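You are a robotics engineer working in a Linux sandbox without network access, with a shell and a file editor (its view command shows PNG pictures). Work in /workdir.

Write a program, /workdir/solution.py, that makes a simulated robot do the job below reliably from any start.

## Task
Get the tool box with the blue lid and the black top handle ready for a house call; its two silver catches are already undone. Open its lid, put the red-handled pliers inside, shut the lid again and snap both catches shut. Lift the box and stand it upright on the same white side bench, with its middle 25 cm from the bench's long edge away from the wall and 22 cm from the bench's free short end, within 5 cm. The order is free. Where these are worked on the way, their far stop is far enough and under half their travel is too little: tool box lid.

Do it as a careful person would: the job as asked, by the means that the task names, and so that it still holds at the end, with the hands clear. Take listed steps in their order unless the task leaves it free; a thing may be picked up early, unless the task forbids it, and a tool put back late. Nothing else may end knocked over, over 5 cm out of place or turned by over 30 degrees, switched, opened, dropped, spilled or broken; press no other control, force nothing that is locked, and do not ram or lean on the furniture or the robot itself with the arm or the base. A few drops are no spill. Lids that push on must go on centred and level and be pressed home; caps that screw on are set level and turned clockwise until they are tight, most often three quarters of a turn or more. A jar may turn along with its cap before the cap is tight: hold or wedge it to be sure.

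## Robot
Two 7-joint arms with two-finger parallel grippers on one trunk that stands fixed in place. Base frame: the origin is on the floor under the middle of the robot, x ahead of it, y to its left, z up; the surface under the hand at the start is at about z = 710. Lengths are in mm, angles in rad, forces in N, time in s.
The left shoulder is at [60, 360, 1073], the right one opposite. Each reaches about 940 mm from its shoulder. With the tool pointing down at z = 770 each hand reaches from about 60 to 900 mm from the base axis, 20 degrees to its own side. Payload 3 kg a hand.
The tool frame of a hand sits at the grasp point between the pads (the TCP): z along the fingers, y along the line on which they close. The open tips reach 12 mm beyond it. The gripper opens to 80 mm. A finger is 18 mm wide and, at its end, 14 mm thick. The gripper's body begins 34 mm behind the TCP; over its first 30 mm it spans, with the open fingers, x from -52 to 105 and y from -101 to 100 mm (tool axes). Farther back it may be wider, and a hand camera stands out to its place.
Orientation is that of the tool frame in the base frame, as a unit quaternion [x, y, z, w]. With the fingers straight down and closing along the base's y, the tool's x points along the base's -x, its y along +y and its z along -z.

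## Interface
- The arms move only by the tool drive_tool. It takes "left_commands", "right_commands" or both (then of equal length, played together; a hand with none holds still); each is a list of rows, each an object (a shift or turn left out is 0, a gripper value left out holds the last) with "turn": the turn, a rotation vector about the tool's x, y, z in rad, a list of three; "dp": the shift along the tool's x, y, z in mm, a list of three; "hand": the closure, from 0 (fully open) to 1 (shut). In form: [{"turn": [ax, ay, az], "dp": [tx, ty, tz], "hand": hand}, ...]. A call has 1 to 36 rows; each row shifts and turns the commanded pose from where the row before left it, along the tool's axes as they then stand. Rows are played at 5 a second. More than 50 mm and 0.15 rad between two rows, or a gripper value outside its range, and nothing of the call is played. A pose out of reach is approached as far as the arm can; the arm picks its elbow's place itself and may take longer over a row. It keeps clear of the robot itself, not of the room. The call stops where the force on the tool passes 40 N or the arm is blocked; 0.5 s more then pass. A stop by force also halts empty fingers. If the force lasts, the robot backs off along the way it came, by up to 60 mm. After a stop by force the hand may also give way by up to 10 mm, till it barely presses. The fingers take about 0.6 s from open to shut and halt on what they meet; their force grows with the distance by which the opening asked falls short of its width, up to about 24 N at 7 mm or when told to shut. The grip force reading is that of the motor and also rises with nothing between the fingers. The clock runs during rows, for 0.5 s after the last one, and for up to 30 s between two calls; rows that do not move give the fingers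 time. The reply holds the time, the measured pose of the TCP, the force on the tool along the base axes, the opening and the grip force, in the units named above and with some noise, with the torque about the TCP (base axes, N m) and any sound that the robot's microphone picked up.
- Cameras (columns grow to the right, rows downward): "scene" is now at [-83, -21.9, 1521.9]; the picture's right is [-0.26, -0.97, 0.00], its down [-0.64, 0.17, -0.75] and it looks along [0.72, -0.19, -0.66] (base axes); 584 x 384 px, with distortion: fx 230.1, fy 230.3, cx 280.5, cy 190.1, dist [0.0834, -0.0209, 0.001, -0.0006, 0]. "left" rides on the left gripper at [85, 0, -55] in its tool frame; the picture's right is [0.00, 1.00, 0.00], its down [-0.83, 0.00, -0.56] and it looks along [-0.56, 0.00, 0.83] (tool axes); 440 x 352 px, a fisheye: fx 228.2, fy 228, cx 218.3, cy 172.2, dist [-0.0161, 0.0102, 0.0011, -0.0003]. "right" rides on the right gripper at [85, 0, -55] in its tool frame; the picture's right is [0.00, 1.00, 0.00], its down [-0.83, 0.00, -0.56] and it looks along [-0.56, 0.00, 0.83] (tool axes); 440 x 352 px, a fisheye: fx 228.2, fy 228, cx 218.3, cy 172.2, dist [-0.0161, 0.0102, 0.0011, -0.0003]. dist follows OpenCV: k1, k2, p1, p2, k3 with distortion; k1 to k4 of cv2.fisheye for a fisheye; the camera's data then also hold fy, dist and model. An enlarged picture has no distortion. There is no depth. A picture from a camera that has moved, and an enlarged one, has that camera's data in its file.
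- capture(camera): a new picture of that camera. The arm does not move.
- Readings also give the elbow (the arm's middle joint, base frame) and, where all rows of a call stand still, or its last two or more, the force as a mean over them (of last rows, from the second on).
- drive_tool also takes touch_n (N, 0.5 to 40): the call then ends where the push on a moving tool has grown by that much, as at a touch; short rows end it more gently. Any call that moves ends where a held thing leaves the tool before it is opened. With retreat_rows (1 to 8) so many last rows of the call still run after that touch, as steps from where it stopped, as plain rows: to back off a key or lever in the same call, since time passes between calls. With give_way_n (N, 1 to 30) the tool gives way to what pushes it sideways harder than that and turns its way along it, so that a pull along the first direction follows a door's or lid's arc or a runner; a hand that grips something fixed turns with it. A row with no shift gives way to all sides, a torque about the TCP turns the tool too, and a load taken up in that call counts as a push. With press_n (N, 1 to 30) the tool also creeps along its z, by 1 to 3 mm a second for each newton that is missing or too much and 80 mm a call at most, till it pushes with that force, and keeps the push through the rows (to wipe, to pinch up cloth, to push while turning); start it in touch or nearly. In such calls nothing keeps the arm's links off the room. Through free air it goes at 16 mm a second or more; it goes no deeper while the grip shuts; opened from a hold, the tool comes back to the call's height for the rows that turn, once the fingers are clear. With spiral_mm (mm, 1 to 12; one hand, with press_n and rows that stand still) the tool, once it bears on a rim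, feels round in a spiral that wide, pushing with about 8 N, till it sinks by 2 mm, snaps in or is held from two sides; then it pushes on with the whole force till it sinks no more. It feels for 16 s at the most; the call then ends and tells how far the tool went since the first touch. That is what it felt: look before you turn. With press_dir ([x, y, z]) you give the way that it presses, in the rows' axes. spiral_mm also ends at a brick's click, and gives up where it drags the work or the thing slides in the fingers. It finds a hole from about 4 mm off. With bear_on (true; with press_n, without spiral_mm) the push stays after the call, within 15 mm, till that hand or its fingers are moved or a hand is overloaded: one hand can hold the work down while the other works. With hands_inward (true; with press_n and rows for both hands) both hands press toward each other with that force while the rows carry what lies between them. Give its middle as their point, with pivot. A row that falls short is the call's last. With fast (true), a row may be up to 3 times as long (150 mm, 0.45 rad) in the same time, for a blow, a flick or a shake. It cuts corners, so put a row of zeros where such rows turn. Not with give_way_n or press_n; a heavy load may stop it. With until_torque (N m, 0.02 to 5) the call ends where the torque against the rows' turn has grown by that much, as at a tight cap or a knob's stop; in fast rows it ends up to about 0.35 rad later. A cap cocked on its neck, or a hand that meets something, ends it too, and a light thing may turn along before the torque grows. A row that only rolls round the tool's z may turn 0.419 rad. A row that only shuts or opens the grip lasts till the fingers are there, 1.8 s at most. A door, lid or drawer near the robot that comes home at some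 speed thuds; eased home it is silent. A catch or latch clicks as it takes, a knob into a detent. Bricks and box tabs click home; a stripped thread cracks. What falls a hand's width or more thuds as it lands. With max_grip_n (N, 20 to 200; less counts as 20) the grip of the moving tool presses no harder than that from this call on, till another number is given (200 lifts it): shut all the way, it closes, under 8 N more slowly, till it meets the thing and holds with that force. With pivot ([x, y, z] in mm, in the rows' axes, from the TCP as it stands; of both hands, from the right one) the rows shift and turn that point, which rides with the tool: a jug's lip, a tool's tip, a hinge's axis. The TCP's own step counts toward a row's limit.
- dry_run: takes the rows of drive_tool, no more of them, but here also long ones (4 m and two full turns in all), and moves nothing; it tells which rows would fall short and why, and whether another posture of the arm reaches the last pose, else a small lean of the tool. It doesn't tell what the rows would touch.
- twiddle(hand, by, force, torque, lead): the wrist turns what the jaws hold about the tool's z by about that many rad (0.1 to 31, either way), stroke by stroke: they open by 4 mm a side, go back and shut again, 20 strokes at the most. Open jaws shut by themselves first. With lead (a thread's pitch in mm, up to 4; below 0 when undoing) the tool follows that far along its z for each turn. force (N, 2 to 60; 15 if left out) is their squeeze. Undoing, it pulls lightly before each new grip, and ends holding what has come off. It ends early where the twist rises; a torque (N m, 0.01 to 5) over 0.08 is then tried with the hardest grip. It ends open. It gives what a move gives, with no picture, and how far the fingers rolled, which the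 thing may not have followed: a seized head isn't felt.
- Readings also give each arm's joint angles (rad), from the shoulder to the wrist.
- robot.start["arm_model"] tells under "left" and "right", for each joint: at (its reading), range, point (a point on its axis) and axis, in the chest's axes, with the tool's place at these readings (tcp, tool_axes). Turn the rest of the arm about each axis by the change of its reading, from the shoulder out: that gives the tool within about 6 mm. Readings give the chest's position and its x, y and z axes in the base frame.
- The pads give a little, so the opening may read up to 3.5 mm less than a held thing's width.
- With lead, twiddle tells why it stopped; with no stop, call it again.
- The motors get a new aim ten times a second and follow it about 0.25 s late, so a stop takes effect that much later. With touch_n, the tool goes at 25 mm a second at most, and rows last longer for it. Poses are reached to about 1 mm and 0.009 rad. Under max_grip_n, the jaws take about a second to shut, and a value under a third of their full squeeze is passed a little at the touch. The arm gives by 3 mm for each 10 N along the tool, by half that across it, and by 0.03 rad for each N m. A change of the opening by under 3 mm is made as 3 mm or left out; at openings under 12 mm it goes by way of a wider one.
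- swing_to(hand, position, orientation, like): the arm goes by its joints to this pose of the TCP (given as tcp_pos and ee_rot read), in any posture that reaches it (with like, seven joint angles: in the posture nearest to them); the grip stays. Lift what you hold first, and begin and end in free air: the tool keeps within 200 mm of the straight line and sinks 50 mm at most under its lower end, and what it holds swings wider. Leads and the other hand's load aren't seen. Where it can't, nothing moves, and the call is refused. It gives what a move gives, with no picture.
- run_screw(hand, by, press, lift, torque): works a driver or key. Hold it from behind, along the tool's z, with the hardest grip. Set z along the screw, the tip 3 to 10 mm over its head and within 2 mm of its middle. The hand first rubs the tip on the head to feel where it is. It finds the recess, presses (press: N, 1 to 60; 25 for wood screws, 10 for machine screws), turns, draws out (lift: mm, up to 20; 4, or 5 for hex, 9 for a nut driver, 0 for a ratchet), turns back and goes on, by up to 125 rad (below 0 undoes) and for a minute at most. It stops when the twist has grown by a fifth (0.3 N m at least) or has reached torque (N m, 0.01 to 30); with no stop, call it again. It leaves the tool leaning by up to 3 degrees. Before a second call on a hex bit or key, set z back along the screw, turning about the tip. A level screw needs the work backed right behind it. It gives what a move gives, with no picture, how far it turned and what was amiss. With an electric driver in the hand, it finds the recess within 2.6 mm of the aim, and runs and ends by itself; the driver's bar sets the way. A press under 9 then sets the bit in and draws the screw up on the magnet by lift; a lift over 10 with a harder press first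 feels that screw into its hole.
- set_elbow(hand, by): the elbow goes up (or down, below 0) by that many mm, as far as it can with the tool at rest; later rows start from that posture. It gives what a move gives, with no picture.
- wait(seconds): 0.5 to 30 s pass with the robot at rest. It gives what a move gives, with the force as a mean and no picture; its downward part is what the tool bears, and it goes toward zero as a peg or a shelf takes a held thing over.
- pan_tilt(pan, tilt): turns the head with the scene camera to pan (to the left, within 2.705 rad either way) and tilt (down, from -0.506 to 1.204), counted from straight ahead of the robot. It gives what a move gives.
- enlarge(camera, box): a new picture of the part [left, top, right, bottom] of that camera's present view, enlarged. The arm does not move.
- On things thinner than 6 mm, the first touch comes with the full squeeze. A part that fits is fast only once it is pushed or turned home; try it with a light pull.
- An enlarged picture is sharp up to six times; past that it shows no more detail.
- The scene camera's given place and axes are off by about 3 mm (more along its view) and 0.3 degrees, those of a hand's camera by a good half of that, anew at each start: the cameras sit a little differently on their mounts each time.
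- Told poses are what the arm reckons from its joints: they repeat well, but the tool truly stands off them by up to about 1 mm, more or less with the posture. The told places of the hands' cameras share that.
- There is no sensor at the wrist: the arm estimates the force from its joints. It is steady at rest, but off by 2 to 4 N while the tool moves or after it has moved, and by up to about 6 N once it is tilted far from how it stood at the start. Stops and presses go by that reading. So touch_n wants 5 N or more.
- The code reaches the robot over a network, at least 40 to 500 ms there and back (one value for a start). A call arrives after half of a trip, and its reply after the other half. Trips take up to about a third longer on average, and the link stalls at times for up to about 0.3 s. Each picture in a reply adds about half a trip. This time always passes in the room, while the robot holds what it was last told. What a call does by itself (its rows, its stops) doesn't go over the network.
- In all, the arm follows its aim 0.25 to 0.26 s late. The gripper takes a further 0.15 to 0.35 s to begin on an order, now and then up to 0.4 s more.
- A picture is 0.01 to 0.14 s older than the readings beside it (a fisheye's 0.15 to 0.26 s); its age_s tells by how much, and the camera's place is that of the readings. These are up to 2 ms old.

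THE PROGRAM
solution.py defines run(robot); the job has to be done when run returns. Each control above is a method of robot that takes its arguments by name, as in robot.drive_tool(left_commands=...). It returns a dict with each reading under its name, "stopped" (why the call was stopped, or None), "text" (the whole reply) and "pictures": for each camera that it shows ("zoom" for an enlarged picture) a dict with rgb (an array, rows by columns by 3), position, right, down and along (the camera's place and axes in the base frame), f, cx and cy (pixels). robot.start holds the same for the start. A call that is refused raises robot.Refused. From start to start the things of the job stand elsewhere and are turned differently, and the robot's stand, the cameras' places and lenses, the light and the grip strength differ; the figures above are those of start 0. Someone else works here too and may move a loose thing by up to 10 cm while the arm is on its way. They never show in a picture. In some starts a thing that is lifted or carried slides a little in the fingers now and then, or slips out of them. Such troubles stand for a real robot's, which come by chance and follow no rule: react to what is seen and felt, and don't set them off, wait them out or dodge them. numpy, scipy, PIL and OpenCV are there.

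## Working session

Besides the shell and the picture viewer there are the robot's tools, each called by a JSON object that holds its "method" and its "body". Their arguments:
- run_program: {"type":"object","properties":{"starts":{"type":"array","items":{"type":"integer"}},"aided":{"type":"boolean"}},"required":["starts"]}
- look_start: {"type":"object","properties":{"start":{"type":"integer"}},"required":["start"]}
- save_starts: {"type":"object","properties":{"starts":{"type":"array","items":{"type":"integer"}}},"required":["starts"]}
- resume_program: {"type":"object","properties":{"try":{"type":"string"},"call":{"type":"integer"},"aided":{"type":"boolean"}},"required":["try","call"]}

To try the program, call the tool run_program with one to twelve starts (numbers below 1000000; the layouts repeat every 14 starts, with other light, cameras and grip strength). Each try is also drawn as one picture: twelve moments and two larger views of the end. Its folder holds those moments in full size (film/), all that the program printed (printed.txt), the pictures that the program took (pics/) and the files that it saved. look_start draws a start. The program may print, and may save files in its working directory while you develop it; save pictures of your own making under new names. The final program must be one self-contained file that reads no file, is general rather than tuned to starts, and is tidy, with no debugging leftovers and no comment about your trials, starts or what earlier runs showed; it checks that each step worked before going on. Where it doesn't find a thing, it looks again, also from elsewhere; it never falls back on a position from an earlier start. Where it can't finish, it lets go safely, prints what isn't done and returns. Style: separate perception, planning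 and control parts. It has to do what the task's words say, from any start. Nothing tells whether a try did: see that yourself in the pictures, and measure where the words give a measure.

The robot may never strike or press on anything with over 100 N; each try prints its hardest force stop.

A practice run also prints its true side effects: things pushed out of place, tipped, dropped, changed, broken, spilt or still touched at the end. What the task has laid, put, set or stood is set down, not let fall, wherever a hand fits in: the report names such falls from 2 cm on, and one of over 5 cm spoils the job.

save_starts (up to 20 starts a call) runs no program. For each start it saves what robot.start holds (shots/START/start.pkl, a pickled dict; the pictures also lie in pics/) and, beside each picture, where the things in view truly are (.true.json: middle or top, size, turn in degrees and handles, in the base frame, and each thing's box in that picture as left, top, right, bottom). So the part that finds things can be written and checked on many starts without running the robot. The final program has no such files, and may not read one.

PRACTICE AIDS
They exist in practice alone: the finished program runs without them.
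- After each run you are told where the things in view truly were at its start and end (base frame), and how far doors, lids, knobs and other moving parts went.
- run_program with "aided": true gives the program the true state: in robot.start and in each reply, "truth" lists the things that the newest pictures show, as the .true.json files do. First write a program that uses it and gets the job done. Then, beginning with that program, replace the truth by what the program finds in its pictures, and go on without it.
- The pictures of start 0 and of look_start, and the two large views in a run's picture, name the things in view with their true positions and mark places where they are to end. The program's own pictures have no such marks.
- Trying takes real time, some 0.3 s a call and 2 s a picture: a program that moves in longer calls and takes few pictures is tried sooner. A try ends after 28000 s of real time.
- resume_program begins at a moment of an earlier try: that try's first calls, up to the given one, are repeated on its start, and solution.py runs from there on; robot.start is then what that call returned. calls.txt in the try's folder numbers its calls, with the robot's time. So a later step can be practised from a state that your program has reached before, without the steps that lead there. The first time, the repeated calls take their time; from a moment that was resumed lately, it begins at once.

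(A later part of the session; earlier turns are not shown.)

```bash
cd /workdir && cat src/a_geom.py src/b_perc.py
```

```text
"""Put the pliers into the tool box, shut and latch it, and carry it to its place on the bench.

Lengths are in mm and poses are 4 x 4 matrices in the base frame. The bench's frame has its origin
on the free corner of the top, x along the long edge and y along the short end, toward the wall.
The box's frame has its origin under the box's middle, with x toward the catches.
"""
import itertools
from collections import Counter, namedtuple
from contextlib import contextmanager, suppress
from dataclasses import dataclass, replace
from functools import partial

import cv2
import numpy as np
from scipy.ndimage import map_coordinates
from scipy.optimize import least_squares
from scipy.spatial.transform import Rotation

# ------------------------------------------------------------------------------------------------
# The job and the sizes of the things
# ------------------------------------------------------------------------------------------------
GOAL = np.array([220.0, 250.0])             # from the short end, from the long edge
BENCH_Z, BENCH_DEPTH, BENCH_SLAB = 710.0, 800.0, 25.0

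HALF_DEPTH, HALF_LENGTH, FLOOR_Z, RIM_Z, LID_Z = 100.0, 200.0, 3.0, 124.0, 175.0
HINGE, LID_OPEN = np.array([-102.0, 0.0, 124.0]), 105.0
TAB, TAB_WIDTH = np.array([112.0, 0.0, 128.0]), 70.0
BAR_Z, BAR_WIDTH, BAR_HALF_LENGTH = 203.0, 17.0, 74.0
CATCH_PIVOT, CATCH_WIDTH, CATCH_OPEN = np.array([106.0, 112.0, 92.0]), 36.0, 90.0
SIDES = (-1, 1)

# Spheres that make up the shut pliers, which lie along x with the head first: x, y, z, radius.
ALONG_HANDLE = np.linspace(-9, 81, 46)
PLIERS_HANDLES = np.vstack([np.column_stack([
    ALONG_HANDLE, side * np.interp(ALONG_HANDLE, (-9, 3, 23, 43), (15.3, 16.6, 19.4, 20.7)),
    np.full(46, 8.0), np.interp(ALONG_HANDLE, (-7, 3, 23), (7.8, 7.0, 6.3))]) for side in SIDES])
PLIERS_BULK = np.vstack([PLIERS_HANDLES[::9], [(-80, 0, 8, 7), (-62, 0, 8, 12), (-42, 0, 8, 12)]])
PLIERS_PIVOT, PLIERS_WIDTH = -45.0, 54.0

HANDS = ("left", "right")
TIP = 13.0                                  # how far the fingertips reach beyond the TCP
FULL_GAP = 80.0


class Failed(Exception):
    """A step could not be done."""


# ------------------------------------------------------------------------------------------------
# Geometry
# ------------------------------------------------------------------------------------------------
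def shift(x=0.0, y=0.0, z=0.0):
    pose = np.eye(4)
    pose[:3, 3] = x, y, z
    return pose


def turn(axis, degrees):
    pose = np.eye(4)
    i, j = {"x": (1, 2), "y": (2, 0), "z": (0, 1)}[axis]
    pose[i, i] = pose[j, j] = np.cos(np.radians(degrees))
    pose[j, i] = np.sin(np.radians(degrees))
    pose[i, j] = -pose[j, i]
    return pose


def flat_pose(x, y, degrees):
    """A frame that lies on the bench top."""
    return shift(x, y, BENCH_Z) @ turn("z", degrees)


def heading(pose):
    return np.degrees(np.arctan2(pose[1, 0], pose[0, 0]))


def inverse(pose):
    return np.linalg.inv(pose)


def apply(pose, points):
    return np.asarray(points, float) @ pose[:3, :3].T + pose[:3, 3]


def raised(pose, height):
    return shift(z=height) @ pose


def distance(a, b):
    return np.linalg.norm(a[:3, 3] - b[:3, 3])


def rotation_between(a, b):
    """The rotation vector, in a's axes, that turns pose a into pose b."""
    return Rotation.from_matrix(a[:3, :3].T @ b[:3, :3]).as_rotvec()


def densify(poses, step, angle):
    """The poses with others in between, no more than step mm and angle rad apart."""
    dense = [poses[0]]
    for a, b in zip(poses, poses[1:]):
        spin = rotation_between(a, b)
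        count = max(1, int(np.ceil(max(distance(a, b) / step, np.linalg.norm(spin) / angle))))
        for part in np.arange(1, count + 1) / count:
            pose = shift(*((1 - part) * a[:3, 3] + part * b[:3, 3]))
            pose[:3, :3] = a[:3, :3] @ Rotation.from_rotvec(part * spin).as_matrix()
            dense.append(pose)
    return dense


def lid_pose(angle):
    """Takes points of the shut lid to where they are at that opening, in the box's frame."""
    return shift(*HINGE) @ turn("y", -angle) @ shift(*-HINGE)


def catch_pose(side, angle):
    """A catch's frame in the box's frame: at its pivot, with z along the plate when shut."""
    return shift(*CATCH_PIVOT * (1, side, 1)) @ turn("y", angle)


def handle_centres(spread):
    """The centres of the handles' spheres when the pliers stand open by so many degrees."""
    return np.vstack([apply(shift(PLIERS_PIVOT) @ turn("z", side * spread / 2) @ shift(-PLIERS_PIVOT), half)
                      for side, half in zip(SIDES, np.split(PLIERS_HANDLES[:, :3], 2))])


@dataclass
class Scene:
    """What is known about the things."""
    bench: np.ndarray
    free_length: float                      # of the bench, from its short end to the clutter
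    box: np.ndarray
    lid: float = 0.0
    catches: tuple = (CATCH_OPEN, CATCH_OPEN)
    pliers: np.ndarray = None               # under their middle, x toward the handles
    spread: float = 0.0                     # how far the pliers stand open, in degrees
    load: np.ndarray = None                 # the pliers' pose in the tool's frame, while held

    def catch(self, side):
        return self.catches[SIDES.index(side)]

    def with_catch(self, side, angle):
        return replace(self, catches=tuple(angle if each == side else self.catch(each) for each in SIDES))


NOWHERE = Scene(flat_pose(6000, 0, 0), 0.0, flat_pose(6000, 0, 0))       # before anything is found


def block(frame, low, high):
    """A cuboid between two corners in a frame, as the pose of its middle and its half sizes."""
    low, high = np.array(low, float), np.array(high, float)
    return frame @ shift(*(low + high) / 2), np.abs(high - low) / 2


def box_parts(scene):
    """The tool box as a list of (colour, block), its body first."""
    x, y, lid = HALF_DEPTH, HALF_LENGTH, scene.box @ lid_pose(scene.lid)
    parts = [("dark", block(scene.box, (-x, -y, 0), (x, y, RIM_Z))),
             ("blue", block(lid, (-x, -y, RIM_Z), (x, y, LID_Z))),
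             ("blue", block(lid, (x, -150, RIM_Z), (108, 150, 132))),
             ("blue", block(lid, (108, -TAB_WIDTH / 2, RIM_Z), (115.7, TAB_WIDTH / 2, 132))),
             ("dark", block(lid, (-BAR_WIDTH / 2, -BAR_HALF_LENGTH, BAR_Z - 4),
                            (BAR_WIDTH / 2, BAR_HALF_LENGTH, BAR_Z + 4)))]
    for side in SIDES:
        catch = scene.box @ catch_pose(side, scene.catch(side))
        parts += [("dark", block(lid, (-7, side * 64, LID_Z), (7, side * BAR_HALF_LENGTH, BAR_Z - 4))),
                  ("silver", block(catch, (4.2, -17.7, -3), (6.2, 17.7, 43))),
                  ("silver", block(catch, (-2, -17.7, -2), (4.2, 17.7, 2))),
                  ("silver", block(catch, (-4, -17.7, 41), (4.2, 17.7, 43))),
                  ("silver", block(catch, (6.2, -10, 41), (18.5, 10, 43)))]
    return parts


# ------------------------------------------------------------------------------------------------
# Perception
# ------------------------------------------------------------------------------------------------
def blueness(rgb):
    return (rgb[..., 2] - rgb[..., 0]) / (rgb.sum(axis=-1) + 30)


def redness(rgb):
    red, green, blue = np.moveaxis(rgb, -1, 0)
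    return (red - green - np.maximum(green - blue, 0)) / (red + green + blue + 30)


BLUE, RED = 0.075, 0.18


def white_balance(picture):
    """Gains that take a camera's colour cast out of the walls and other pale things."""
    rgb = picture["rgb"].reshape(-1, 3).astype(float)
    pale = np.median(rgb[(rgb.min(axis=1) > np.median(rgb.min(axis=1))) & (rgb.max(axis=1) < 250)], axis=0)
    return pale.mean() / pale


def sample(image, pixels):
    return map_coordinates(image, [pixels[..., 1], pixels[..., 0]], order=1, mode="nearest")


class View:
    """A picture with its camera, and the blocks of the robot that stand in front of the things."""

    def __init__(self, picture, gains):
        self.rgb = (picture["rgb"] * gains).astype(np.float32)
        self.red = redness(cv2.GaussianBlur(self.rgb, (0, 0), 0.7))
        self.size = np.array(self.rgb.shape[1::-1])
        self.origin = np.array(picture["position"], float)
        self.axes = np.array([picture[axis] for axis in ("right", "down", "along")], float)
        self.focal = np.array([picture["f"], picture.get("fy", picture["f"])], float)
        self.centre = np.array([picture["cx"], picture["cy"]]) - 0.5        # pixels count from their middles
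        self.fisheye = picture.get("model") == "fisheye"
        self.dist = np.array(picture.get("dist", np.zeros(5)), float)
        self.screens = []

    def project(self, points):
        x, y, z = np.moveaxis((points - self.origin) @ self.axes.T, -1, 0)
        if self.fisheye:
            radius = np.hypot(x, y) + 1e-9
            angle = np.minimum(np.arctan2(radius, z), 1.6)
            scale = angle * np.polyval([*self.dist[::-1], 1], angle ** 2) / radius
            x, y = x * scale, y * scale
        else:
            z = np.maximum(z, np.hypot(x, y) / 2 + 1e-9)
            x, y = x / z, y / z
            k1, k2, p1, p2, k3 = self.dist
            r2 = x * x + y * y
            scale = np.polyval([k3, k2, k1, 1], r2) + 2 * p1 * y + 2 * p2 * x
            x, y = x * scale + p2 * r2, y * scale + p1 * r2
        return np.stack([x, y], axis=-1) * self.focal + self.centre

    def rays(self, pixels):
        flat = ((pixels - self.centre) / self.focal).reshape(-1, 2)
        if self.fisheye:
            angle = radius = np.linalg.norm(flat, axis=1) + 1e-9
            for _ in range(6):
                angle = radius / np.polyval([*self.dist[::-1], 1], np.minimum(angle, 1.6) ** 2)
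            rays = np.column_stack([flat * (np.sin(angle) / radius)[:, None], np.cos(angle)])
        else:
            flat = cv2.undistortPoints(flat[:, None], np.eye(3), self.dist)[:, 0]
            rays = np.column_stack([flat, np.ones(len(flat))])
        rays = rays @ self.axes
        return (rays / np.linalg.norm(rays, axis=1, keepdims=True)).reshape(*pixels.shape[:-1], 3)

    def on_level(self, pixels, height):
        """Where the pixels' rays meet a level plane that high over the bench."""
        rays = self.rays(pixels)
        return self.origin + rays * (BENCH_Z + height - self.origin[2]) / np.minimum(rays[..., 2:], -1e-3)

    def shows(self, pixels, border=3):
        inside = ((pixels > border) & (pixels < self.size - 1 - border)).all(axis=-1)
        if self.fisheye:
            inside &= np.linalg.norm(pixels - self.centre, axis=-1) < 0.555 * self.size[0] - border
        return inside

    def colours(self, pixels):
        return np.stack([sample(self.rgb[..., i], pixels) for i in range(3)], axis=-1)

    def first_hits(self, rays, blocks):
        """For each ray, the index of the first block that it meets, or -1, and the distance."""
        index, depth = np.full(rays.shape[:-1], -1), np.full(rays.shape[:-1], np.inf)
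        for i, (pose, half) in enumerate(blocks):
            eye, way = (self.origin - pose[:3, 3]) @ pose[:3, :3], rays @ pose[:3, :3] + 1e-12
            low, high = (-half - eye) / way, (half - eye) / way
            enter, leave = np.minimum(low, high).max(axis=-1), np.maximum(low, high).min(axis=-1)
            hit = (0 < enter) & (enter < leave) & (enter < depth)
            index[hit], depth[hit] = i, enter[hit]
        return index, depth

    def frame_round(self, points):
        """The part of the picture to enlarge so that it holds the points."""
        pixels = self.project(points)
        low, high = pixels.min(axis=0), pixels.max(axis=0)
        half = self.size / 2 * np.clip(((high - low + 20) / self.size).max(), 1 / 6, 1)
        middle = np.clip((low + high) / 2, half, self.size - half)
        return [int(value) for value in (*(middle - half), *(middle + half))]


def hand_screens(tool, gap):
    """A hand's body and fingers, as its own camera has them in view."""
    return [block(tool, (-30, -105, -100), (26, 105, -33))] + [
        block(tool, (-12, side * (gap / 2 - 1), low), (12, side * (gap / 2 + width), high))
        for side in SIDES for low, high, width in ((-34, -6, 29), (-6, TIP + 2, 20))]


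def mount_error(view, tool, gap):
    """How far a hand's camera sits from its told place, in the tool's axes, as its fingers show it."""
    seam = np.vstack([np.linspace((9, 9, -4), (9, 9, 7), 14), np.linspace((7, 8.2, -6), (-7, 8.2, -6), 14)])
    off_pad = np.repeat([(0, 1, 0), (0, 0, -1)], 14, axis=0)
    error = np.zeros(3)
    for step in (1.0, 0.3, 0.1):
        errors = error + step * np.array(list(itertools.product(range(-5, 6), repeat=3)))
        contrast = 0
        for side, sign in itertools.product(SIDES, repeat=2):
            points = (seam + (0, gap / 2, 0) + sign * max(step, 0.5) * off_pad) * (1, side, 1)
            colours = view.colours(view.project(apply(tool, points - errors[:, None])))
            contrast = contrast + sign * np.sqrt(colours.sum(axis=-1)).mean(axis=1)
        error = errors[np.argmax(contrast - 0.03 * np.sum(errors ** 2, axis=1))]
    return error


def softened(misses, scale):
    """Residuals for a least-squares fit in which the misses far over the scale count little."""
    return np.sign(misses) * np.sqrt(np.log1p((misses / scale) ** 2)) * scale


def corners(part):
    pose, half = part
    return apply(pose, half * np.array(list(itertools.product(SIDES, repeat=3))))


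def blobs(mask, smallest):
    """The connected parts of a mask as arrays of pixels, the largest first."""
    count, labels, stats, _ = cv2.connectedComponentsWithStats(mask.astype(np.uint8))
    order = sorted(range(1, count), key=lambda i: -stats[i, cv2.CC_STAT_AREA])
    return [np.argwhere(labels == i)[:, ::-1] for i in order if stats[i, cv2.CC_STAT_AREA] >= smallest]


# ---- The bench
def top_view(view, frame, xs, ys):
    """The points of a grid in a frame's plane, indexed by x and y, and their colours."""
    points = apply(frame, np.stack(np.meshgrid(xs, ys, [0.0], indexing="ij"), axis=-1)[:, :, 0])
    pixels = view.project(points)
    return points, view.colours(pixels) * view.shows(pixels)[..., None]


def paleness(rgb):
    """High on the bench top, low on the brown floor and on dark things."""
    return np.maximum(rgb[..., 1] - 2.5 * np.maximum(rgb[..., 0] - rgb[..., 1], 0), 0)


def find_bench(view, box):
    """The bench's frame, from the pale square corner that has the box within it; or None."""
    step, length = 4.0, 90
    grid = np.arange(-1000, 400, step)
    reach = int(BENCH_DEPTH / step)

    def best_corner(angle):
        frame = flat_pose(*box[:2, 3], angle)
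        pale = paleness(top_view(view, raised(frame, -BENCH_SLAB / 2), grid, grid)[1])
        pale = np.minimum(pale / (np.percentile(pale[170:330, 170:330], 85) + 1), 0.8)
        edges = []
        for image in (pale, pale.T):
            step_up = np.zeros_like(image)
            step_up[2:-2] = image[3:-1] + image[4:] - image[1:-3] - image[:-4]
            sums = np.cumsum(step_up, axis=1)
< truncated lines 345-422 >
...in, [(pose, half - 0.2) for pose, half in blocks])[1]
    good = ((depth > 1) & view.shows(pixels, 5) & (seen != "robot").all(axis=1)
            & (seen[:, 0] == seen[:, 1]) & (seen[:, 1] != seen[:, 2]) & (seen[:, 2] == seen[:, 3])
            & np.isin(names[owner], colours))
    rank = {"blue": 0, "silver": 1, "dark": 2, "room": 3, "robot": 4}
    flip = np.array([rank[a] > rank[b] for a, b in seen[:, 1:3]])
    normal[flip], seen[flip] = -normal[flip], seen[flip, ::-1]
    return Outline(*(field[good] for field in (owner, local, normal, length, onward[:, 1] > 0, *seen.T[1:3])))


def part_points(parts, owner, local):
    poses = np.array([pose for _, (pose, _) in parts])[owner]
    return np.einsum("nij,nj->ni", poses[:, :3, :3], local) + poses[:, :3, 3]


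def find_edges(view, pixels, outline, reach):
    """Where, along its normal, each expected edge lies, and which ones were found."""
    steps = np.arange(-reach - 2, reach + 2.1, 0.5)
    line = pixels[:, None] + outline.normal[:, None] * steps[:, None]
    beside = outline.normal[:, None, ::-1] * (1, -1)
    rgb = sum(view.colours(line + beside * offset) for offset in (-1, 0, 1)) / 3
    inside, outside = rgb[:, :-8], rgb[:, 8:]
    slope = np.linalg.norm(rgb[:, 5:-3] - rgb[:, 3:-5], axis=-1)
    ratio = (outside.sum(axis=-1) + 15) / (inside.sum(axis=-1) + 15)
    fits = np.select(
        [kind[:, None] for kind in (outline.inner == "blue", outline.inner == "dark", outline.outer == "dark")],
        [(blueness(inside) > BLUE) & (blueness(outside) < 0.6 * blueness(inside)),
         (ratio > 1.4) & (blueness(inside) < BLUE), ratio < 0.8], False)
    fits &= view.shows(line[:, 4:-4])
    steps = steps[4:-4]
    best = np.argmax(fits * np.sqrt(slope) / (1 + (steps / reach) ** 2), axis=1)
    rows = np.arange(len(best))
    before, peak, after = (slope[rows, np.clip(best + i, 0, len(steps) - 1)] for i in (-1, 0, 1))
    fine = np.clip(0.25 * (after - before) / np.maximum(2 * peak - before - after, 1e-6), -0.5, 0.5)
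    return pixels + outline.normal * (steps[best] + fine)[:, None], fits[rows, best]


def fit_outline(view, vary, scales, colours, reaches):
    """Fits the scene that vary() makes of some numbers, each about its scale, to the picture.

    Gives the numbers, the outline and which of its points were found where they should be.
    """
    def placed(numbers):
        return view.project(part_points(box_parts(vary(numbers)), outline.part, outline.place))

    def misses(numbers):
        return np.sum((placed(numbers) - edges) * outline.normal, axis=1)

    def residuals(numbers):
        soft = softened(misses(numbers)[found], max(reach / 5, 0.7))
        return np.r_[soft * np.sqrt(60 / len(found)), numbers / scales]

    numbers = np.zeros(len(scales))
    for reach in reaches:
        outline = outline_samples(view, vary(numbers), colours)
        if len(outline.part) < 15:
            return numbers, outline, np.zeros(len(outline.part), bool)
        edges, found = find_edges(view, placed(numbers), outline, reach)
        numbers = least_squares(residuals, numbers, x_scale=scales, max_nfev=15).x
    return numbers, outline, found & (np.abs(misses(numbers)) < 2)


def share(outline, hits, among):
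    """The part of the length of some edges that was found."""
    return outline.length[hits & among].sum() / max(outline.length[among].sum(), 25)


def fit_box(view, scene):
    """The scene with the box and, if it is open, its lid as the picture has them; or None."""
    def vary(numbers):
        x, y, z, angle, lid = numbers
        return replace(scene, box=scene.box @ shift(x, y, z) @ turn("z", angle),
                       lid=scene.lid and scene.lid + lid)

    numbers, outline, hits = fit_outline(view, vary, np.array([15, 15, 2, 4, 10]), ("blue", "dark"), (24, 12, 5, 3))
    blue, crosswise = share(outline, hits, outline.inner == "blue"), share(outline, hits, ~outline.lengthwise)
    fit_box.last = numbers, (blue, crosswise)
    return vary(numbers * (1, 1, 0, 1, 1)) if blue > 0.55 and crosswise > 0.42 and abs(numbers[2]) < 8 else None


def front_contrast(view, box):
    """How much brighter the places of the open catches are than the side of the box beside them."""
    def brightness(y):
        spots = [(x, side * y + aside, 87) for x in (114, 120) for side in SIDES for aside in (-8, 0, 8)]
        return view.colours(view.project(apply(box, spots))).mean()
    return brightness(CATCH_PIVOT[1]) / (min(brightness(CATCH_PIVOT[1] + step) for step in (-50, 50)) + 5)


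def fit_box_either_way(view, scene):
    """Like fit_box, for a shut box of which it isn't known which side has the catches."""
    near, far = sorted((scene.box, scene.box @ turn("z", 180)),
                       key=lambda pose: pose[:3, 0] @ (pose[:3, 3] - view.origin))
    facing_us = fit_box(view, replace(scene, box=near))
    if facing_us and front_contrast(view, facing_us.box) > 1.3:
        return facing_us
    return fit_box(view, replace(scene, box=far))


def fit_catch(view, scene, side):
    """The angle at which a catch is seen, or None."""
    def fit(angle):
        numbers, outline, hits = fit_outline(view, lambda numbers: scene.with_catch(side, angle + numbers[0]),
                                             np.array([20.0]), ("silver",), (8, 4))
        return share(outline, hits, (outline.inner == "blue") | (outline.outer == "dark")), angle + numbers[0]

    quality, angle = max(fit(angle) for angle in (2, 12, 25, 40, 56, 72, 88))
    fit_catch.last = quality
    return angle if quality > 0.4 else None


# ---- The pliers
def red_mask(view, allowed):
    """The red patches that allowed() takes, from their pixels."""
    mask = np.zeros(view.rgb.shape[:2], np.uint8)
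    for patch in blobs(view.red > RED, 12):
        if allowed(patch):
            mask[patch[:, 1], patch[:, 0]] = 1
    return mask


def edge_rays(view, mask, fades_to):
    """Rays along the edge of a red mask, where the redness falls that low and the hand is not in the way."""
    rows, columns = np.argwhere(mask[:, 1:] != mask[:, :-1]), np.argwhere(mask[1:] != mask[:-1])
    pixels = np.vstack([rows[:, ::-1] + (0.5, 0), columns[:, ::-1] + (0, 0.5)])
    sharp = sample(cv2.erode(view.red, np.ones((5, 5))), pixels) < fades_to
    pixels = pixels[sharp & view.shows(pixels)][::1 + len(pixels) // 400]
    rays = view.rays(pixels) if len(pixels) else np.empty((0, 3))
    return rays[view.first_hits(rays, view.screens)[0] < 0]


def fit_handles(view, rays, vary, scales):
    """Fits the pliers' pose and spread that vary() makes of some numbers to rays that graze the handles.

    Gives how well they fit, from 0 to 1, the pose and the spread.
    """
    def centres(numbers):
        pose, spread = vary(numbers)
        return apply(pose, handle_centres(spread))

    def misses(numbers):
        sights = centres(numbers) - view.origin
        squared = np.sum(sights ** 2, axis=1) - (rays @ sights.T) ** 2
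        return (np.sqrt(np.maximum(squared, 0)) - PLIERS_HANDLES[:, 3]).min(axis=1)

    def residuals(numbers, scale):
        return np.r_[softened(misses(numbers), scale) * np.sqrt(60 / len(rays)), numbers / scales]

    numbers = np.zeros(len(scales))
    if len(rays) < 30:
        return 0.0, *vary(numbers)
    for scale in (3.0, 1.0):
        numbers = least_squares(residuals, numbers, x_scale=scales / 10, max_nfev=25, args=(scale,)).x
    pixels = view.project(centres(numbers))
    seen = view.shows(pixels) & (view.first_hits(centres(numbers) - view.origin, view.screens)[1] > 1)
    covered = np.sum(sample(view.red, pixels[seen]) > RED / 3) / max(seen.sum(), 15)
    return covered * np.mean(1 / (1 + (misses(numbers) / 2) ** 2)), *vary(numbers)


def red_spots(view, scene):
    """Places on the free part of the bench that are red, the largest first."""
    xs, ys = np.arange(8, scene.free_length - 10, 3.0), np.arange(8, BENCH_DEPTH - 8, 3.0)
    points, colours = top_view(view, raised(scene.bench, 8), xs, ys)
    red = cv2.morphologyEx((redness(colours) > RED / 2).astype(np.uint8), cv2.MORPH_CLOSE, np.ones((13, 13)))
    return [points[patch[:, 1], patch[:, 0]].mean(axis=0) for patch in blobs(red, 25)]


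def guess_pliers(view, mask):
    """For each of many headings, how well handles can cover the mask, with their pose and spread."""
    middle = view.on_level(np.argwhere(mask)[::5, ::-1].astype(float), 8).mean(axis=0)
    nudges = np.array(list(itertools.product(range(-24, 25, 3), range(-24, 25, 3), [0])))
    depth = np.sqrt(cv2.distanceTransform(mask, cv2.DIST_L2, 3))
    for angle, spread in itertools.product(range(0, 360, 6), (0, 8, 16, 24)):
        pose = flat_pose(*middle[:2], angle) @ shift(-36)
        pixels = view.project(apply(pose, handle_centres(spread)[::7]) + nudges[:, None])
        cover = sample(depth, pixels).mean(axis=1)
        yield cover.max(), shift(*nudges[cover.argmax()]) @ pose, spread


def find_pliers(view, scene, spot, within):
    """The scene with the pliers as they are seen to lie on the bench near a spot; or None."""
    def lies_near(patch):
        places = view.on_level(patch.astype(float), 8)
        extent = np.ptp(places, axis=0).max()
        return np.linalg.norm(places.mean(axis=0)[:2] - spot[:2]) < within and 15 < extent < 150

    def vary(pose, spread, numbers):
        return pose @ shift(*numbers[:3]) @ turn("z", numbers[3]), spread + numbers[4]

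    mask = red_mask(view, lies_near)
    if mask.sum() < 60:
        return None
    guesses = sorted(guess_pliers(view, mask), key=lambda guess: -guess[0])
    reversed_guess = next(guess for guess in guesses if guess[1][:3, 0] @ guesses[0][1][:3, 0] < 0)
    fits = [fit_handles(view, edge_rays(view, mask, RED), partial(vary, pose, spread), np.array([30, 30, 1, 20, 10]))
            for _, pose, spread in (guesses[0], reversed_guess)]
    quality, pose, spread = max(fits, key=lambda fit: fit[0])
    find_pliers.last = [round(float(fit[0]), 2) for fit in fits]
    return replace(scene, pliers=flat_pose(*pose[:2, 3], heading(pose)), spread=spread) if quality > 0.65 else None


def find_held_pliers(view, tool, load):
    """The pliers' pose in the tool's frame, starting from how they were taken; or None."""
    def vary(sag, numbers):
        x, y, z, droop, swivel = numbers
        return tool @ shift(x, y, z + 8) @ turn("y", droop + sag) @ turn("z", swivel) @ shift(z=-8) @ load, 0.0

    rays = edge_rays(view, red_mask(view, lambda patch: len(patch) > 250), RED / 3)     # not along highlights
    fits = [fit_handles(view, rays, partial(vary, sag), np.array([10, 2, 2, 15, 3])) for sag in (0, -20, -40)]
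    quality, pose, _ = max(fits, key=lambda fit: fit[0])
    find_held_pliers.last = [round(float(fit[0]), 2) for fit in fits]
    return inverse(tool) @ pose if quality > 0.5 else None


def pliers_in_box(view, scene):
    """Whether red handles are seen within the walls of the open box."""
    xs, ys = np.arange(-HALF_DEPTH + 8, HALF_DEPTH - 7, 3.0), np.arange(-HALF_LENGTH + 8, HALF_LENGTH - 7, 3.0)
    points, colours = top_view(view, raised(scene.box, FLOOR_Z + 8), xs, ys)
    seen = view.first_hits(points - view.origin, box_blocks(scene) + view.screens)[1] > 1
    return 9 * np.sum(seen & (redness(colours) > RED)) > 300


class Eyes:
    """Takes pictures and brings the scene up to date with them."""

    def __init__(self, control, start):
        self.control, self.head = control, start["head pan, tilt"]
        self.gains = {camera: white_balance(picture) for camera, picture in start["pictures"].items()}
        self.mounts = {hand: mount_error(View(start["pictures"][hand], self.gains[hand]),
                                         control.tool(hand), control.gap(hand)) for hand in HANDS}

    def view(self, camera, frame=None):
        view = View(self.control.picture(camera, frame), self.gains[camera])
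        if camera in HANDS:
            tool = self.control.tool(camera)
            view.origin += tool[:3, :3] @ self.mounts[camera]
            view.screens = hand_screens(tool, self.control.gap(camera))
        return view

    def head_views(self):
        """Views from the head, turned one way after another."""
        for pan, tilt in ((0, 0), (0.35, 0.1), (-0.35, 0.1)):
            self.control.turn_head(self.head[0] + pan, self.head[1] + tilt)
            yield self.view("scene")

    def enlarged_box(self, view, scene):
        return self.view("scene", view.frame_round(np.vstack([corners(part) for _, part in box_parts(scene)])))

    def survey(self):
        """The scene with the bench and the shut box."""
        for view in self.head_views():
            guess = guess_box(view, [0], range(0, 180, 5))
            scene = guess and replace(NOWHERE, box=guess[0])
            scene = scene and fit_box_either_way(self.enlarged_box(view, scene), scene)
            bench = scene and find_bench(view, scene.box)
            if bench is not None:
                scene = replace(scene, bench=bench)
                return replace(scene, free_length=find_free_length(view, scene))
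        raise Failed("the tool box and its bench were not found")

    def box_from_head(self, scene):
        for view in self.head_views():
            guess = guess_box(view, (0, 70, 85, LID_OPEN), heading(scene.box) + np.arange(-60, 61, 5))
            guessed = guess and replace(scene, box=guess[0], lid=guess[1])
            found = guessed and fit_box(self.enlarged_box(view, guessed), guessed)
            if found:
                return found
        raise Failed("the tool box was not found")

    def pliers_from_head(self, scene):
        for view in self.head_views():
            for spot in red_spots(view, scene)[:3]:
                close = self.view("scene", view.frame_round(corners((shift(*spot), np.array([90, 90, 5])))))
                found = find_pliers(close, scene, spot, 80)
                if found:
                    return found
        return None

    def box_from_hand(self, hand, scene):
        found = fit_box(self.view(hand), scene)
        if not found:
            raise Failed("the tool box is not as expected")
        return found

    def catch_from_hand(self, side, hand, scene):
        view = self.view(hand)
        found = fit_box(view, scene)
        angle = found and fit_catch(view, found, side)
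        if angle is None:
            raise Failed("the catch is not where expected")
        return found.with_catch(side, CATCH_OPEN if angle > 75 else angle)

    def held_pliers(self, hand, load):
        """Where the held pliers are in the tool's frame; as they were taken, if that can't be seen."""
        seen = find_held_pliers(self.view(hand), self.control.tool(hand), load)
        return load if seen is None else seen

    def pliers_from_hand(self, hand, scene):
        found = find_pliers(self.view(hand), scene, scene.pliers[:3, 3], 220)
        if not found:
            raise Failed("the pliers are not where they were")
        return found
```

```bash
cd /workdir && sed -n 170,255p src/b_perc.py; cat src/c_plan.py
```

```text
            step_up = np.zeros_like(image)
            step_up[2:-2] = image[3:-1] + image[4:] - image[1:-3] - image[:-4]
            sums = np.cumsum(step_up, axis=1)
            edges.append(np.maximum(np.roll(sums, -length, axis=1) - sums, 0) / (2 * length))
        score = np.sqrt(edges[0] * edges[1].T)[:240, 240 - reach + 15:240]
        i, j = np.unravel_index(score.argmax(), score.shape)
        return score[i, j], angle, frame @ shift(grid[i], grid[j + 240 - reach + 15])

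    outward = np.degrees(np.arctan2(box[1, 3], box[0, 3]))
    best = max((best_corner(outward + angle) for angle in range(-120, 30, 3)), key=lambda found: found[0])
    best = max((best_corner(best[1] + angle) for angle in np.arange(-2.5, 2.6, 0.5)), key=lambda found: found[0])
    return best[2] if best[0] > 0.25 else None


def find_free_length(view, scene):
    """How far from its short end the bench is bare of dark things other than the box."""
    xs, ys = np.arange(30, 900, 3.0), np.arange(40, BENCH_DEPTH - 40, 3.0)
    points, colours = top_view(view, scene.bench, xs, ys)
    shade = [(pose, half + 12) for _, (pose, half) in box_parts(scene)]
    seen = view.first_hits(points - view.origin, shade)[0] < 0
    bright = colours.max(axis=-1)
    dark = seen & (bright < 0.42 * np.median(bright[:100][seen[:100]])) & (redness(colours) < RED / 2)
    dark = cv2.morphologyEx(dark.astype(np.uint8), cv2.MORPH_OPEN, np.ones((14, 5), np.uint8))
    rows = np.flatnonzero(dark.any(axis=1))
    return xs[rows[0]] if len(rows) else xs[-1]


# ---- The box
def guess_box(view, lids, headings):
    """The box's pose and lid angle whose lid best covers a blue patch, or None."""
    blue = cv2.morphologyEx((blueness(cv2.blur(view.rgb, (3, 3))) > BLUE).astype(np.uint8),
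                            cv2.MORPH_CLOSE, np.ones((5, 5), np.uint8))
    best, least = None, 0.3
    for patch in blobs(blue, 300)[:4]:
        hull = cv2.convexHull(patch.astype(np.float32))[:, 0]
        for lid, angle in itertools.product(lids, headings):
            part = block(turn("z", angle) @ lid_pose(lid), (-HALF_DEPTH, -HALF_LENGTH, RIM_Z),
                         (HALF_DEPTH, HALF_LENGTH, LID_Z))
            aim = view.on_level((hull.min(axis=0) + hull.max(axis=0)) / 2, part[0][2, 3])
            place = aim - part[0][:3, 3]
            for _ in range(3):
                outline = cv2.convexHull(view.project(corners(part) + place).astype(np.float32))[:, 0]
                place += aim - view.on_level((outline.min(axis=0) + outline.max(axis=0)) / 2, part[0][2, 3])
            common = cv2.intersectConvexConvex(hull, outline)[0]
            misfit = 1 - common / (cv2.contourArea(hull) + cv2.contourArea(outline) - common)
            if misfit < least and np.hypot(*place[:2]) < 1300:
                best, least = (flat_pose(*place[:2], angle), lid), misfit
    return best


Outline = namedtuple("Outline", "part place normal length lengthwise inner outer")


def outline_samples(view, scene, colours):
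    """Points on the box's edges where one of the colours is seen to end.

    Gives each point's part and its place on that part; in the picture, its normal, pointing out of
    the colour, and its share of the edge's length; whether the edge runs along the box; and the
    colours on its inner and its outer side.
    """
    parts = box_parts(scene)
    owner, local, onward = [], [], []
    for i, (_, (_, half)) in enumerate(parts):
        for axis, (a, b) in itertools.product(range(3), itertools.product(SIDES, repeat=2)):
            spacing = 7.0 if half[axis] > 30 else 2.5
            count = int(2 * half[axis] / spacing)
            for along in (np.arange(count) + 0.5) / max(count, 1) * 2 - 1:
                owner.append(i)
                local.append(half * np.roll((along, a, b), axis))
                onward.append(spacing * np.eye(3)[axis])
    owner, local, onward = np.array(owner), np.array(local), np.array(onward)
    points = part_points(parts, owner, local)
    pixels = view.project(points)
    tangent = view.project(part_points(parts, owner, local + onward)) - pixels
    length = np.linalg.norm(tangent, axis=1) + 1e-9
    normal = tangent[:, ::-1] * (1, -1) / length[:, None]
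    names = np.array([name for name, _ in parts] + ["robot"] * len(view.screens) + ["room"])
    blocks = [part for _, part in parts] + view.screens
    across = pixels[:, None] + normal[:, None] * np.array([-2.5, -0.4, 0.4, 2.5])[:, None]
    seen = names[view.first_hits(view.rays(across), blocks)[0]]
    depth = view.first_hits(points - view.origin, [(pose, half - 0.2) for pose, half in blocks])[1]
    good = ((depth > 1) & view.shows(pixels, 5) & (seen != "robot").all(axis=1)
            & (seen[:, 0] == seen[:, 1]) & (seen[:, 1] != seen[:, 2]) & (seen[:, 2] == seen[:, 3])
            & np.isin(names[owner], colours))
    rank = {"blue": 0, "silver": 1, "dark": 2, "room": 3, "robot": 4}
    flip = np.array([rank[a] > rank[b] for a, b in seen[:, 1:3]])
# ------------------------------------------------------------------------------------------------
# Planning: the arms and the room
# ------------------------------------------------------------------------------------------------
class Arm:
    """Kinematics and bulk of one arm. All methods take many postures at once."""

    def __init__(self, model, chest):
        self.rest = np.array(model["at"])
        self.low, self.high = np.array(model["range"]).T
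        self.points = np.array(model["point"]) + chest
        self.axes = np.array(model["axis"])
        self.axes /= np.linalg.norm(self.axes, axis=1, keepdims=True)
        self.skew = np.array([np.cross(np.eye(3), axis) for axis in self.axes])
        self.tool = shift(*np.array(model["tcp"]) + chest)
        self.tool[:3, :3] = Rotation.from_matrix(np.array(model["tool_axes"]).T).as_matrix()

    def forward(self, q):
        """The tool's pose, and a point and the axis of each joint."""
        change = (np.atleast_2d(q) - self.rest)[..., None, None]
        spins = np.eye(3) + np.sin(change) * self.skew + (1 - np.cos(change)) * (self.skew @ self.skew)
        count = len(spins)
        link = np.tile(np.eye(4), (count, 1, 1))
        points, axes = np.empty((count, 7, 3)), np.empty((count, 7, 3))
        for i in range(7):
            points[:, i] = link[:, :3, :3] @ self.points[i] + link[:, :3, 3]
            axes[:, i] = link[:, :3, :3] @ self.axes[i]
            link[:, :3, :3] = link[:, :3, :3] @ spins[:, i]
            link[:, :3, 3] = points[:, i] - link[:, :3, :3] @ self.points[i]
        return link @ self.tool, points, axes

    def solve(self, q, pose, rounds):
        """Moves postures to a pose by the least joint motion, as the robot does; tells which arrive."""
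        lever = 200.0
        for _ in range(rounds + 1):
            tool, points, axes = self.forward(q)
            spin = Rotation.from_matrix(pose[:3, :3] @ tool[:, :3, :3].transpose(0, 2, 1)).as_rotvec()
            error = np.hstack([pose[:3, 3] - tool[:, :3, 3], lever * spin])
            arrived = np.linalg.norm(error, axis=1) < 1.5
            if arrived.all():
                break
            columns = np.dstack([np.cross(axes, tool[:, None, :3, 3] - points), lever * axes])
            normal = columns.transpose(0, 2, 1) @ columns + 20 * np.eye(6)
            step = (columns @ np.linalg.solve(normal, error[..., None]))[..., 0]
            step *= np.minimum(1, 0.4 / (np.abs(step).max(axis=1, keepdims=True) + 1e-9))
            q = np.clip(q + step, self.low, self.high)
        return q, arrived

    def slack(self, q):
        """How far, in rad, postures are from a joint's stop and from a straight or folded elbow."""
        stops = np.minimum(q - self.low, self.high - q).min(axis=-1)
        return np.minimum(stops, np.minimum(q[..., 3] - 0.6, 2.95 - q[..., 3]))

    def spheres(self, q):
        """Centres and radii of spheres that cover the arm and the hand's body, without the fingers."""
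        tool, points, axes = self.forward(q)
        shoulder, bend, elbow, wrist, flange = (points[:, i] for i in (1, 2, 3, 5, 6))
        back = -tool[:, :3, 2]
        forearm = axes[:, 4] * np.sign(np.sum(axes[:, 4] * (wrist - elbow), axis=1))[:, None]
        top = flange + 107 * back
        across = -np.sign(self.points[0, 1]) * axes[:, 5]
        parts = [(shoulder, 125), ((shoulder + bend) / 2, 75), (0.2 * shoulder + 0.8 * bend, 70),
                 (elbow + 50 * axes[:, 3], 65), (elbow - 50 * axes[:, 3], 65),
                 (wrist - 300 * forearm, 68), (wrist - 220 * forearm, 62),
                 (wrist - 140 * forearm + 60 * across, 52), (wrist - 70 * forearm + 82 * across, 42),
                 (wrist + 75 * across, 56), (wrist, 56),
                 (top + 45 * back, 52), (top - 20 * back, 52), (flange + 30 * back, 56)]
        links = np.stack([centre for centre, _ in parts], axis=1)
        hand = HAND_SPHERES[:, :3] @ tool[:, :3, :3].transpose(0, 2, 1) + tool[:, None, :3, 3]
        radii = np.r_[[radius for _, radius in parts], HAND_SPHERES[:, 3]]
        return np.concatenate([links, hand], axis=1), radii


# The hand's body and its camera in the tool's frame: x, y, z, radius.
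HAND_SPHERES = np.array(
    [(0, y, -57, 24) for y in (-78, -52, -26, 0, 26, 52, 78)]
    + [(0, y, -80, 30) for y in (-72, -36, 0, 36, 72)]
    + [(x, y, -46, 12) for x in (-12, 12) for y in (-89, 89)]
    + [(-34, 0, -62, 18), (48, 0, -72, 18)]
    + [(88, y, z, 17) for y in (-8, 8) for z in (-51, -72)], float)
UPPER_ARM_SPHERES = 9                       # those that may lie near the arm's own base


def gap_to_blocks(points, blocks):
    """The signed distance from points to the nearest block."""
    nearest = np.full(points.shape[:-1], np.inf)
    for pose, half in blocks:
        outside = np.abs((points - pose[:3, 3]) @ pose[:3, :3]) - half
        gap = np.linalg.norm(np.maximum(outside, 0), axis=-1) + np.minimum(outside.max(axis=-1), 0)
        nearest = np.minimum(nearest, gap)
    return nearest


def room_blocks(scene):
    """The bench, the wall, the space over the clutter, and the robot's trunk."""
    far = 2500
    return [block(scene.bench, (0, 0, -BENCH_Z), (far, BENCH_DEPTH, 0)),
            block(scene.bench, (-far, BENCH_DEPTH, -BENCH_Z), (far, far, far)),
            block(scene.bench, (scene.free_length, -far, -BENCH_Z), (far, far, far)),
            block(np.eye(4), (-200, -480, 0), (170, 480, 745)),
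            block(np.eye(4), (-250, -110, 0), (-10, 110, 1620))]


def box_blocks(scene):
    """The tool box; with its lid open it is hollow."""
    blocks = [part for _, part in box_parts(scene)]
    if scene.lid < 75:
        return blocks
    x, y = HALF_DEPTH, HALF_LENGTH
    for side in SIDES:
        blocks += [block(scene.box, (side * x, -y, 0), (side * (x - 3), y, RIM_Z)),
                   block(scene.box, (-x, side * y, 0), (x, side * (y - 3), RIM_Z))]
    return blocks[1:]


NEUTRAL_POSTURE = np.array([0.2, 0.2, 0.0, 1.9, 0.0, 1.0, -0.4])
JOINT_LEAP = 0.7                            # rad in one short step of the tool: the wrist is singular
# Margins to the joints' stops, to the room, to the box and to a leap of the joints.
LEAST_MARGINS, AMPLE_MARGINS = (0.06, 12, 2, 0), (0.45, 70, 15, 0.45)
EASY_COST, HARD_COST, RANK_COST = 0.5, 4.0, 0.03


@dataclass
class Plan:
    """A way for one tool, with the postures that the arm takes along it."""
    hand: str
    option: object
    postures: np.ndarray
    cost: float


class Planner:
    """Finds postures and ways that keep the arms within reach and clear of everything."""

    def __init__(self, start):
        chest = np.array(start["chest position"])
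        self.arms = {hand: Arm(start["arm_model"][hand], chest) for hand in HANDS}
        self.random = np.random.default_rng(0)
        self.parked = {}
        for hand, arm in self.arms.items():
            place = arm.points[0] + (270, 90 * np.sign(arm.points[0, 1]), 130)
            q = self.postures_at(hand, shift(*place) @ turn("y", 180))
            self.parked[hand] = q[np.abs(q - NEUTRAL_POSTURE).sum(axis=1).argmin()]

    def gaps(self, hand, q, scene, other):
        """For each posture, the least gap to the room and the robot, and that to the box."""
        arm = self.arms[hand]
        centres, radii = arm.spheres(q)
        room = gap_to_blocks(centres[:, 1:], room_blocks(scene)) - radii[1:]
        column = block(shift(*arm.points[0]), (-80, -80, -340), (80, 80, 70))
        own = gap_to_blocks(centres[:, UPPER_ARM_SPHERES:], [column]) - radii[UPPER_ARM_SPHERES:]
        links = len(radii) - len(HAND_SPHERES) - 1
        room[:, links:] += 15
        wide = np.minimum(room.min(axis=1), own.min(axis=1) - 20)
        if other is not None:
            others, other_radii = self.arms[other_hand(hand)].spheres(other)
            between = np.linalg.norm(centres[:, :, None] - others[0], axis=-1) - radii[:, None] - other_radii
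            wide = np.minimum(wide, between.min(axis=(1, 2)) - 20)
        if scene.load is not None:
            tool = arm.forward(q)[0] @ scene.load
            load = PLIERS_BULK[:, :3] @ tool[:, :3, :3].transpose(0, 2, 1) + tool[:, None, :3, 3]
            centres, radii = np.concatenate([centres, load], axis=1), np.r_[radii, PLIERS_BULK[:, 3]]
        near = gap_to_blocks(centres, box_blocks(scene) + room_blocks(scene)[1:3]) - radii
        return np.minimum(wide, near[:, :links + 1].min(axis=1) + 10), near.min(axis=1)

    def postures_at(self, hand, pose):
        """Distinct postures that reach a pose, the elbow at various heights."""
        arm = self.arms[hand]
        x, y = pose[:2, 3] - arm.points[0, :2]
        aim = np.arctan2(y, x) * arm.axes[0, 2]
        seeds = np.array([(aim + swivel, 0.5, -swivel, 1.8, forearm, 0.9, roll) for swivel, forearm, roll
                          in itertools.product((-1.2, -0.6, 0, 0.6, 1.2), (-1.6, 0, 1.6), (-2.6, -0.8, 1.0))])
        q, arrived = arm.solve(seeds, pose, 25)
        q = q[arrived]
        return q[np.unique(np.round(q / 0.25), axis=0, return_index=True)[1]]

    def follow(self, hand, way, other, starts=None, option=None):
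        """The best plan along a way of (pose, scene) pairs, or None."""
        arm = self.arms[hand]
        q = self.postures_at(hand, way[0][0]) if starts is None else np.atleast_2d(starts)
        trail, least = np.empty((len(q), 0, 7)), np.full((len(q), 4), np.inf)
        for (before, _), (after, scene) in zip(way[:1] + way, way):
            if not len(q):
                return None
            first, calm = trail.shape[1], np.inf
            for pose in densify([before, after], 35, 0.15)[1:]:
                moved, arrived = arm.solve(q, pose, 4)
                calm = np.minimum(calm, arrived * (JOINT_LEAP - np.abs(moved - q).max(axis=1)))
                q = moved
                trail = np.concatenate([trail, q[:, None]], axis=1)
            part = trail[:, first:].reshape(-1, 7)
            margins = np.column_stack([arm.slack(part), *self.gaps(hand, part, scene, other)])
            least = np.minimum(least, np.column_stack([margins.reshape(len(q), -1, 3).min(axis=1), calm]))
            good = (least > LEAST_MARGINS).all(axis=1)
            q, trail, least = q[good], trail[good], least[good]
        if not len(q):
            return None
        wanting = np.maximum(0, 1 - least / AMPLE_MARGINS)
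        elbow_drop = np.maximum(0, arm.points[0, 2] + 150 - arm.forward(trail[:, 0])[1][:, 3, 2])
        cost = (wanting ** 2 @ (4, 3, 3, 4) + elbow_drop / 400
                + 0.1 * np.abs(trail[:, 0] - NEUTRAL_POSTURE).sum(axis=1))
        best = np.argmin(cost)
        return Plan(hand, option, trail[best], cost[best])

    def choose(self, make_way, scene, options):
        """The best plan for either hand, while the other is parked; early options are preferred."""
        best = None
        for rank, option in enumerate(options):
            if best and best.cost < EASY_COST + RANK_COST * rank:
                break
            way = make_way(scene, option)
            for hand in HANDS:
                plan = self.follow(hand, way, self.parked[other_hand(hand)], option=option)
                if plan:
                    plan.cost += RANK_COST * rank
                    best = plan if not best or plan.cost < best.cost else best
        return best

    def is_easy(self, make_way, scene, options):
        """Whether some option can be followed with margins to spare."""
        plans = (self.follow(hand, make_way(scene, option), self.parked[other_hand(hand)])
                 for option in options for hand in HANDS)
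        return any(plan and plan.cost < HARD_COST for plan in plans)

    def is_clear(self, hand, a, b, scene, other, margin):
        """Whether the straight swing between two postures keeps clear, fingers included."""
        arm = self.arms[hand]
        q = np.linspace(a, b, 2 + int(np.abs(b - a).max() / 0.04))
        wide, near = self.gaps(hand, q, scene, other)
        tool = arm.forward(q)[0]
        tips = np.array([(0, -45, 0), (0, 45, 0)]) @ tool[:, :3, :3].transpose(0, 2, 1) + tool[:, None, :3, 3]
        fingers = gap_to_blocks(tips, room_blocks(scene) + box_blocks(scene)).min(axis=1) - 15
        gap = np.minimum(wide, np.minimum(near, fingers))
        return gap.min() >= min(margin, gap[0] - 1, gap[-1] - 1)

    def swing(self, hand, a, b, scene, other):
        """Postures to swing through on the way from a to b, or None."""
        arm = self.arms[hand]
        for margin in (45, 25):
            if self.is_clear(hand, a, b, scene, other, margin):
                return [b]
            for spread in np.linspace(0.2, 1.0, 150):
                middle = a + (b - a) * self.random.uniform(0.2, 0.8, 7) + self.random.normal(0, spread / 2, 7)
                if (arm.slack(middle) > 0.1
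                        and min(gap[0] for gap in self.gaps(hand, middle, scene, other)) > margin + 30
                        and self.is_clear(hand, a, middle, scene, other, margin)
                        and self.is_clear(hand, middle, b, scene, other, margin)):
                    return [middle, b]
        return None


def other_hand(hand):
    return HANDS[hand == HANDS[0]]
```

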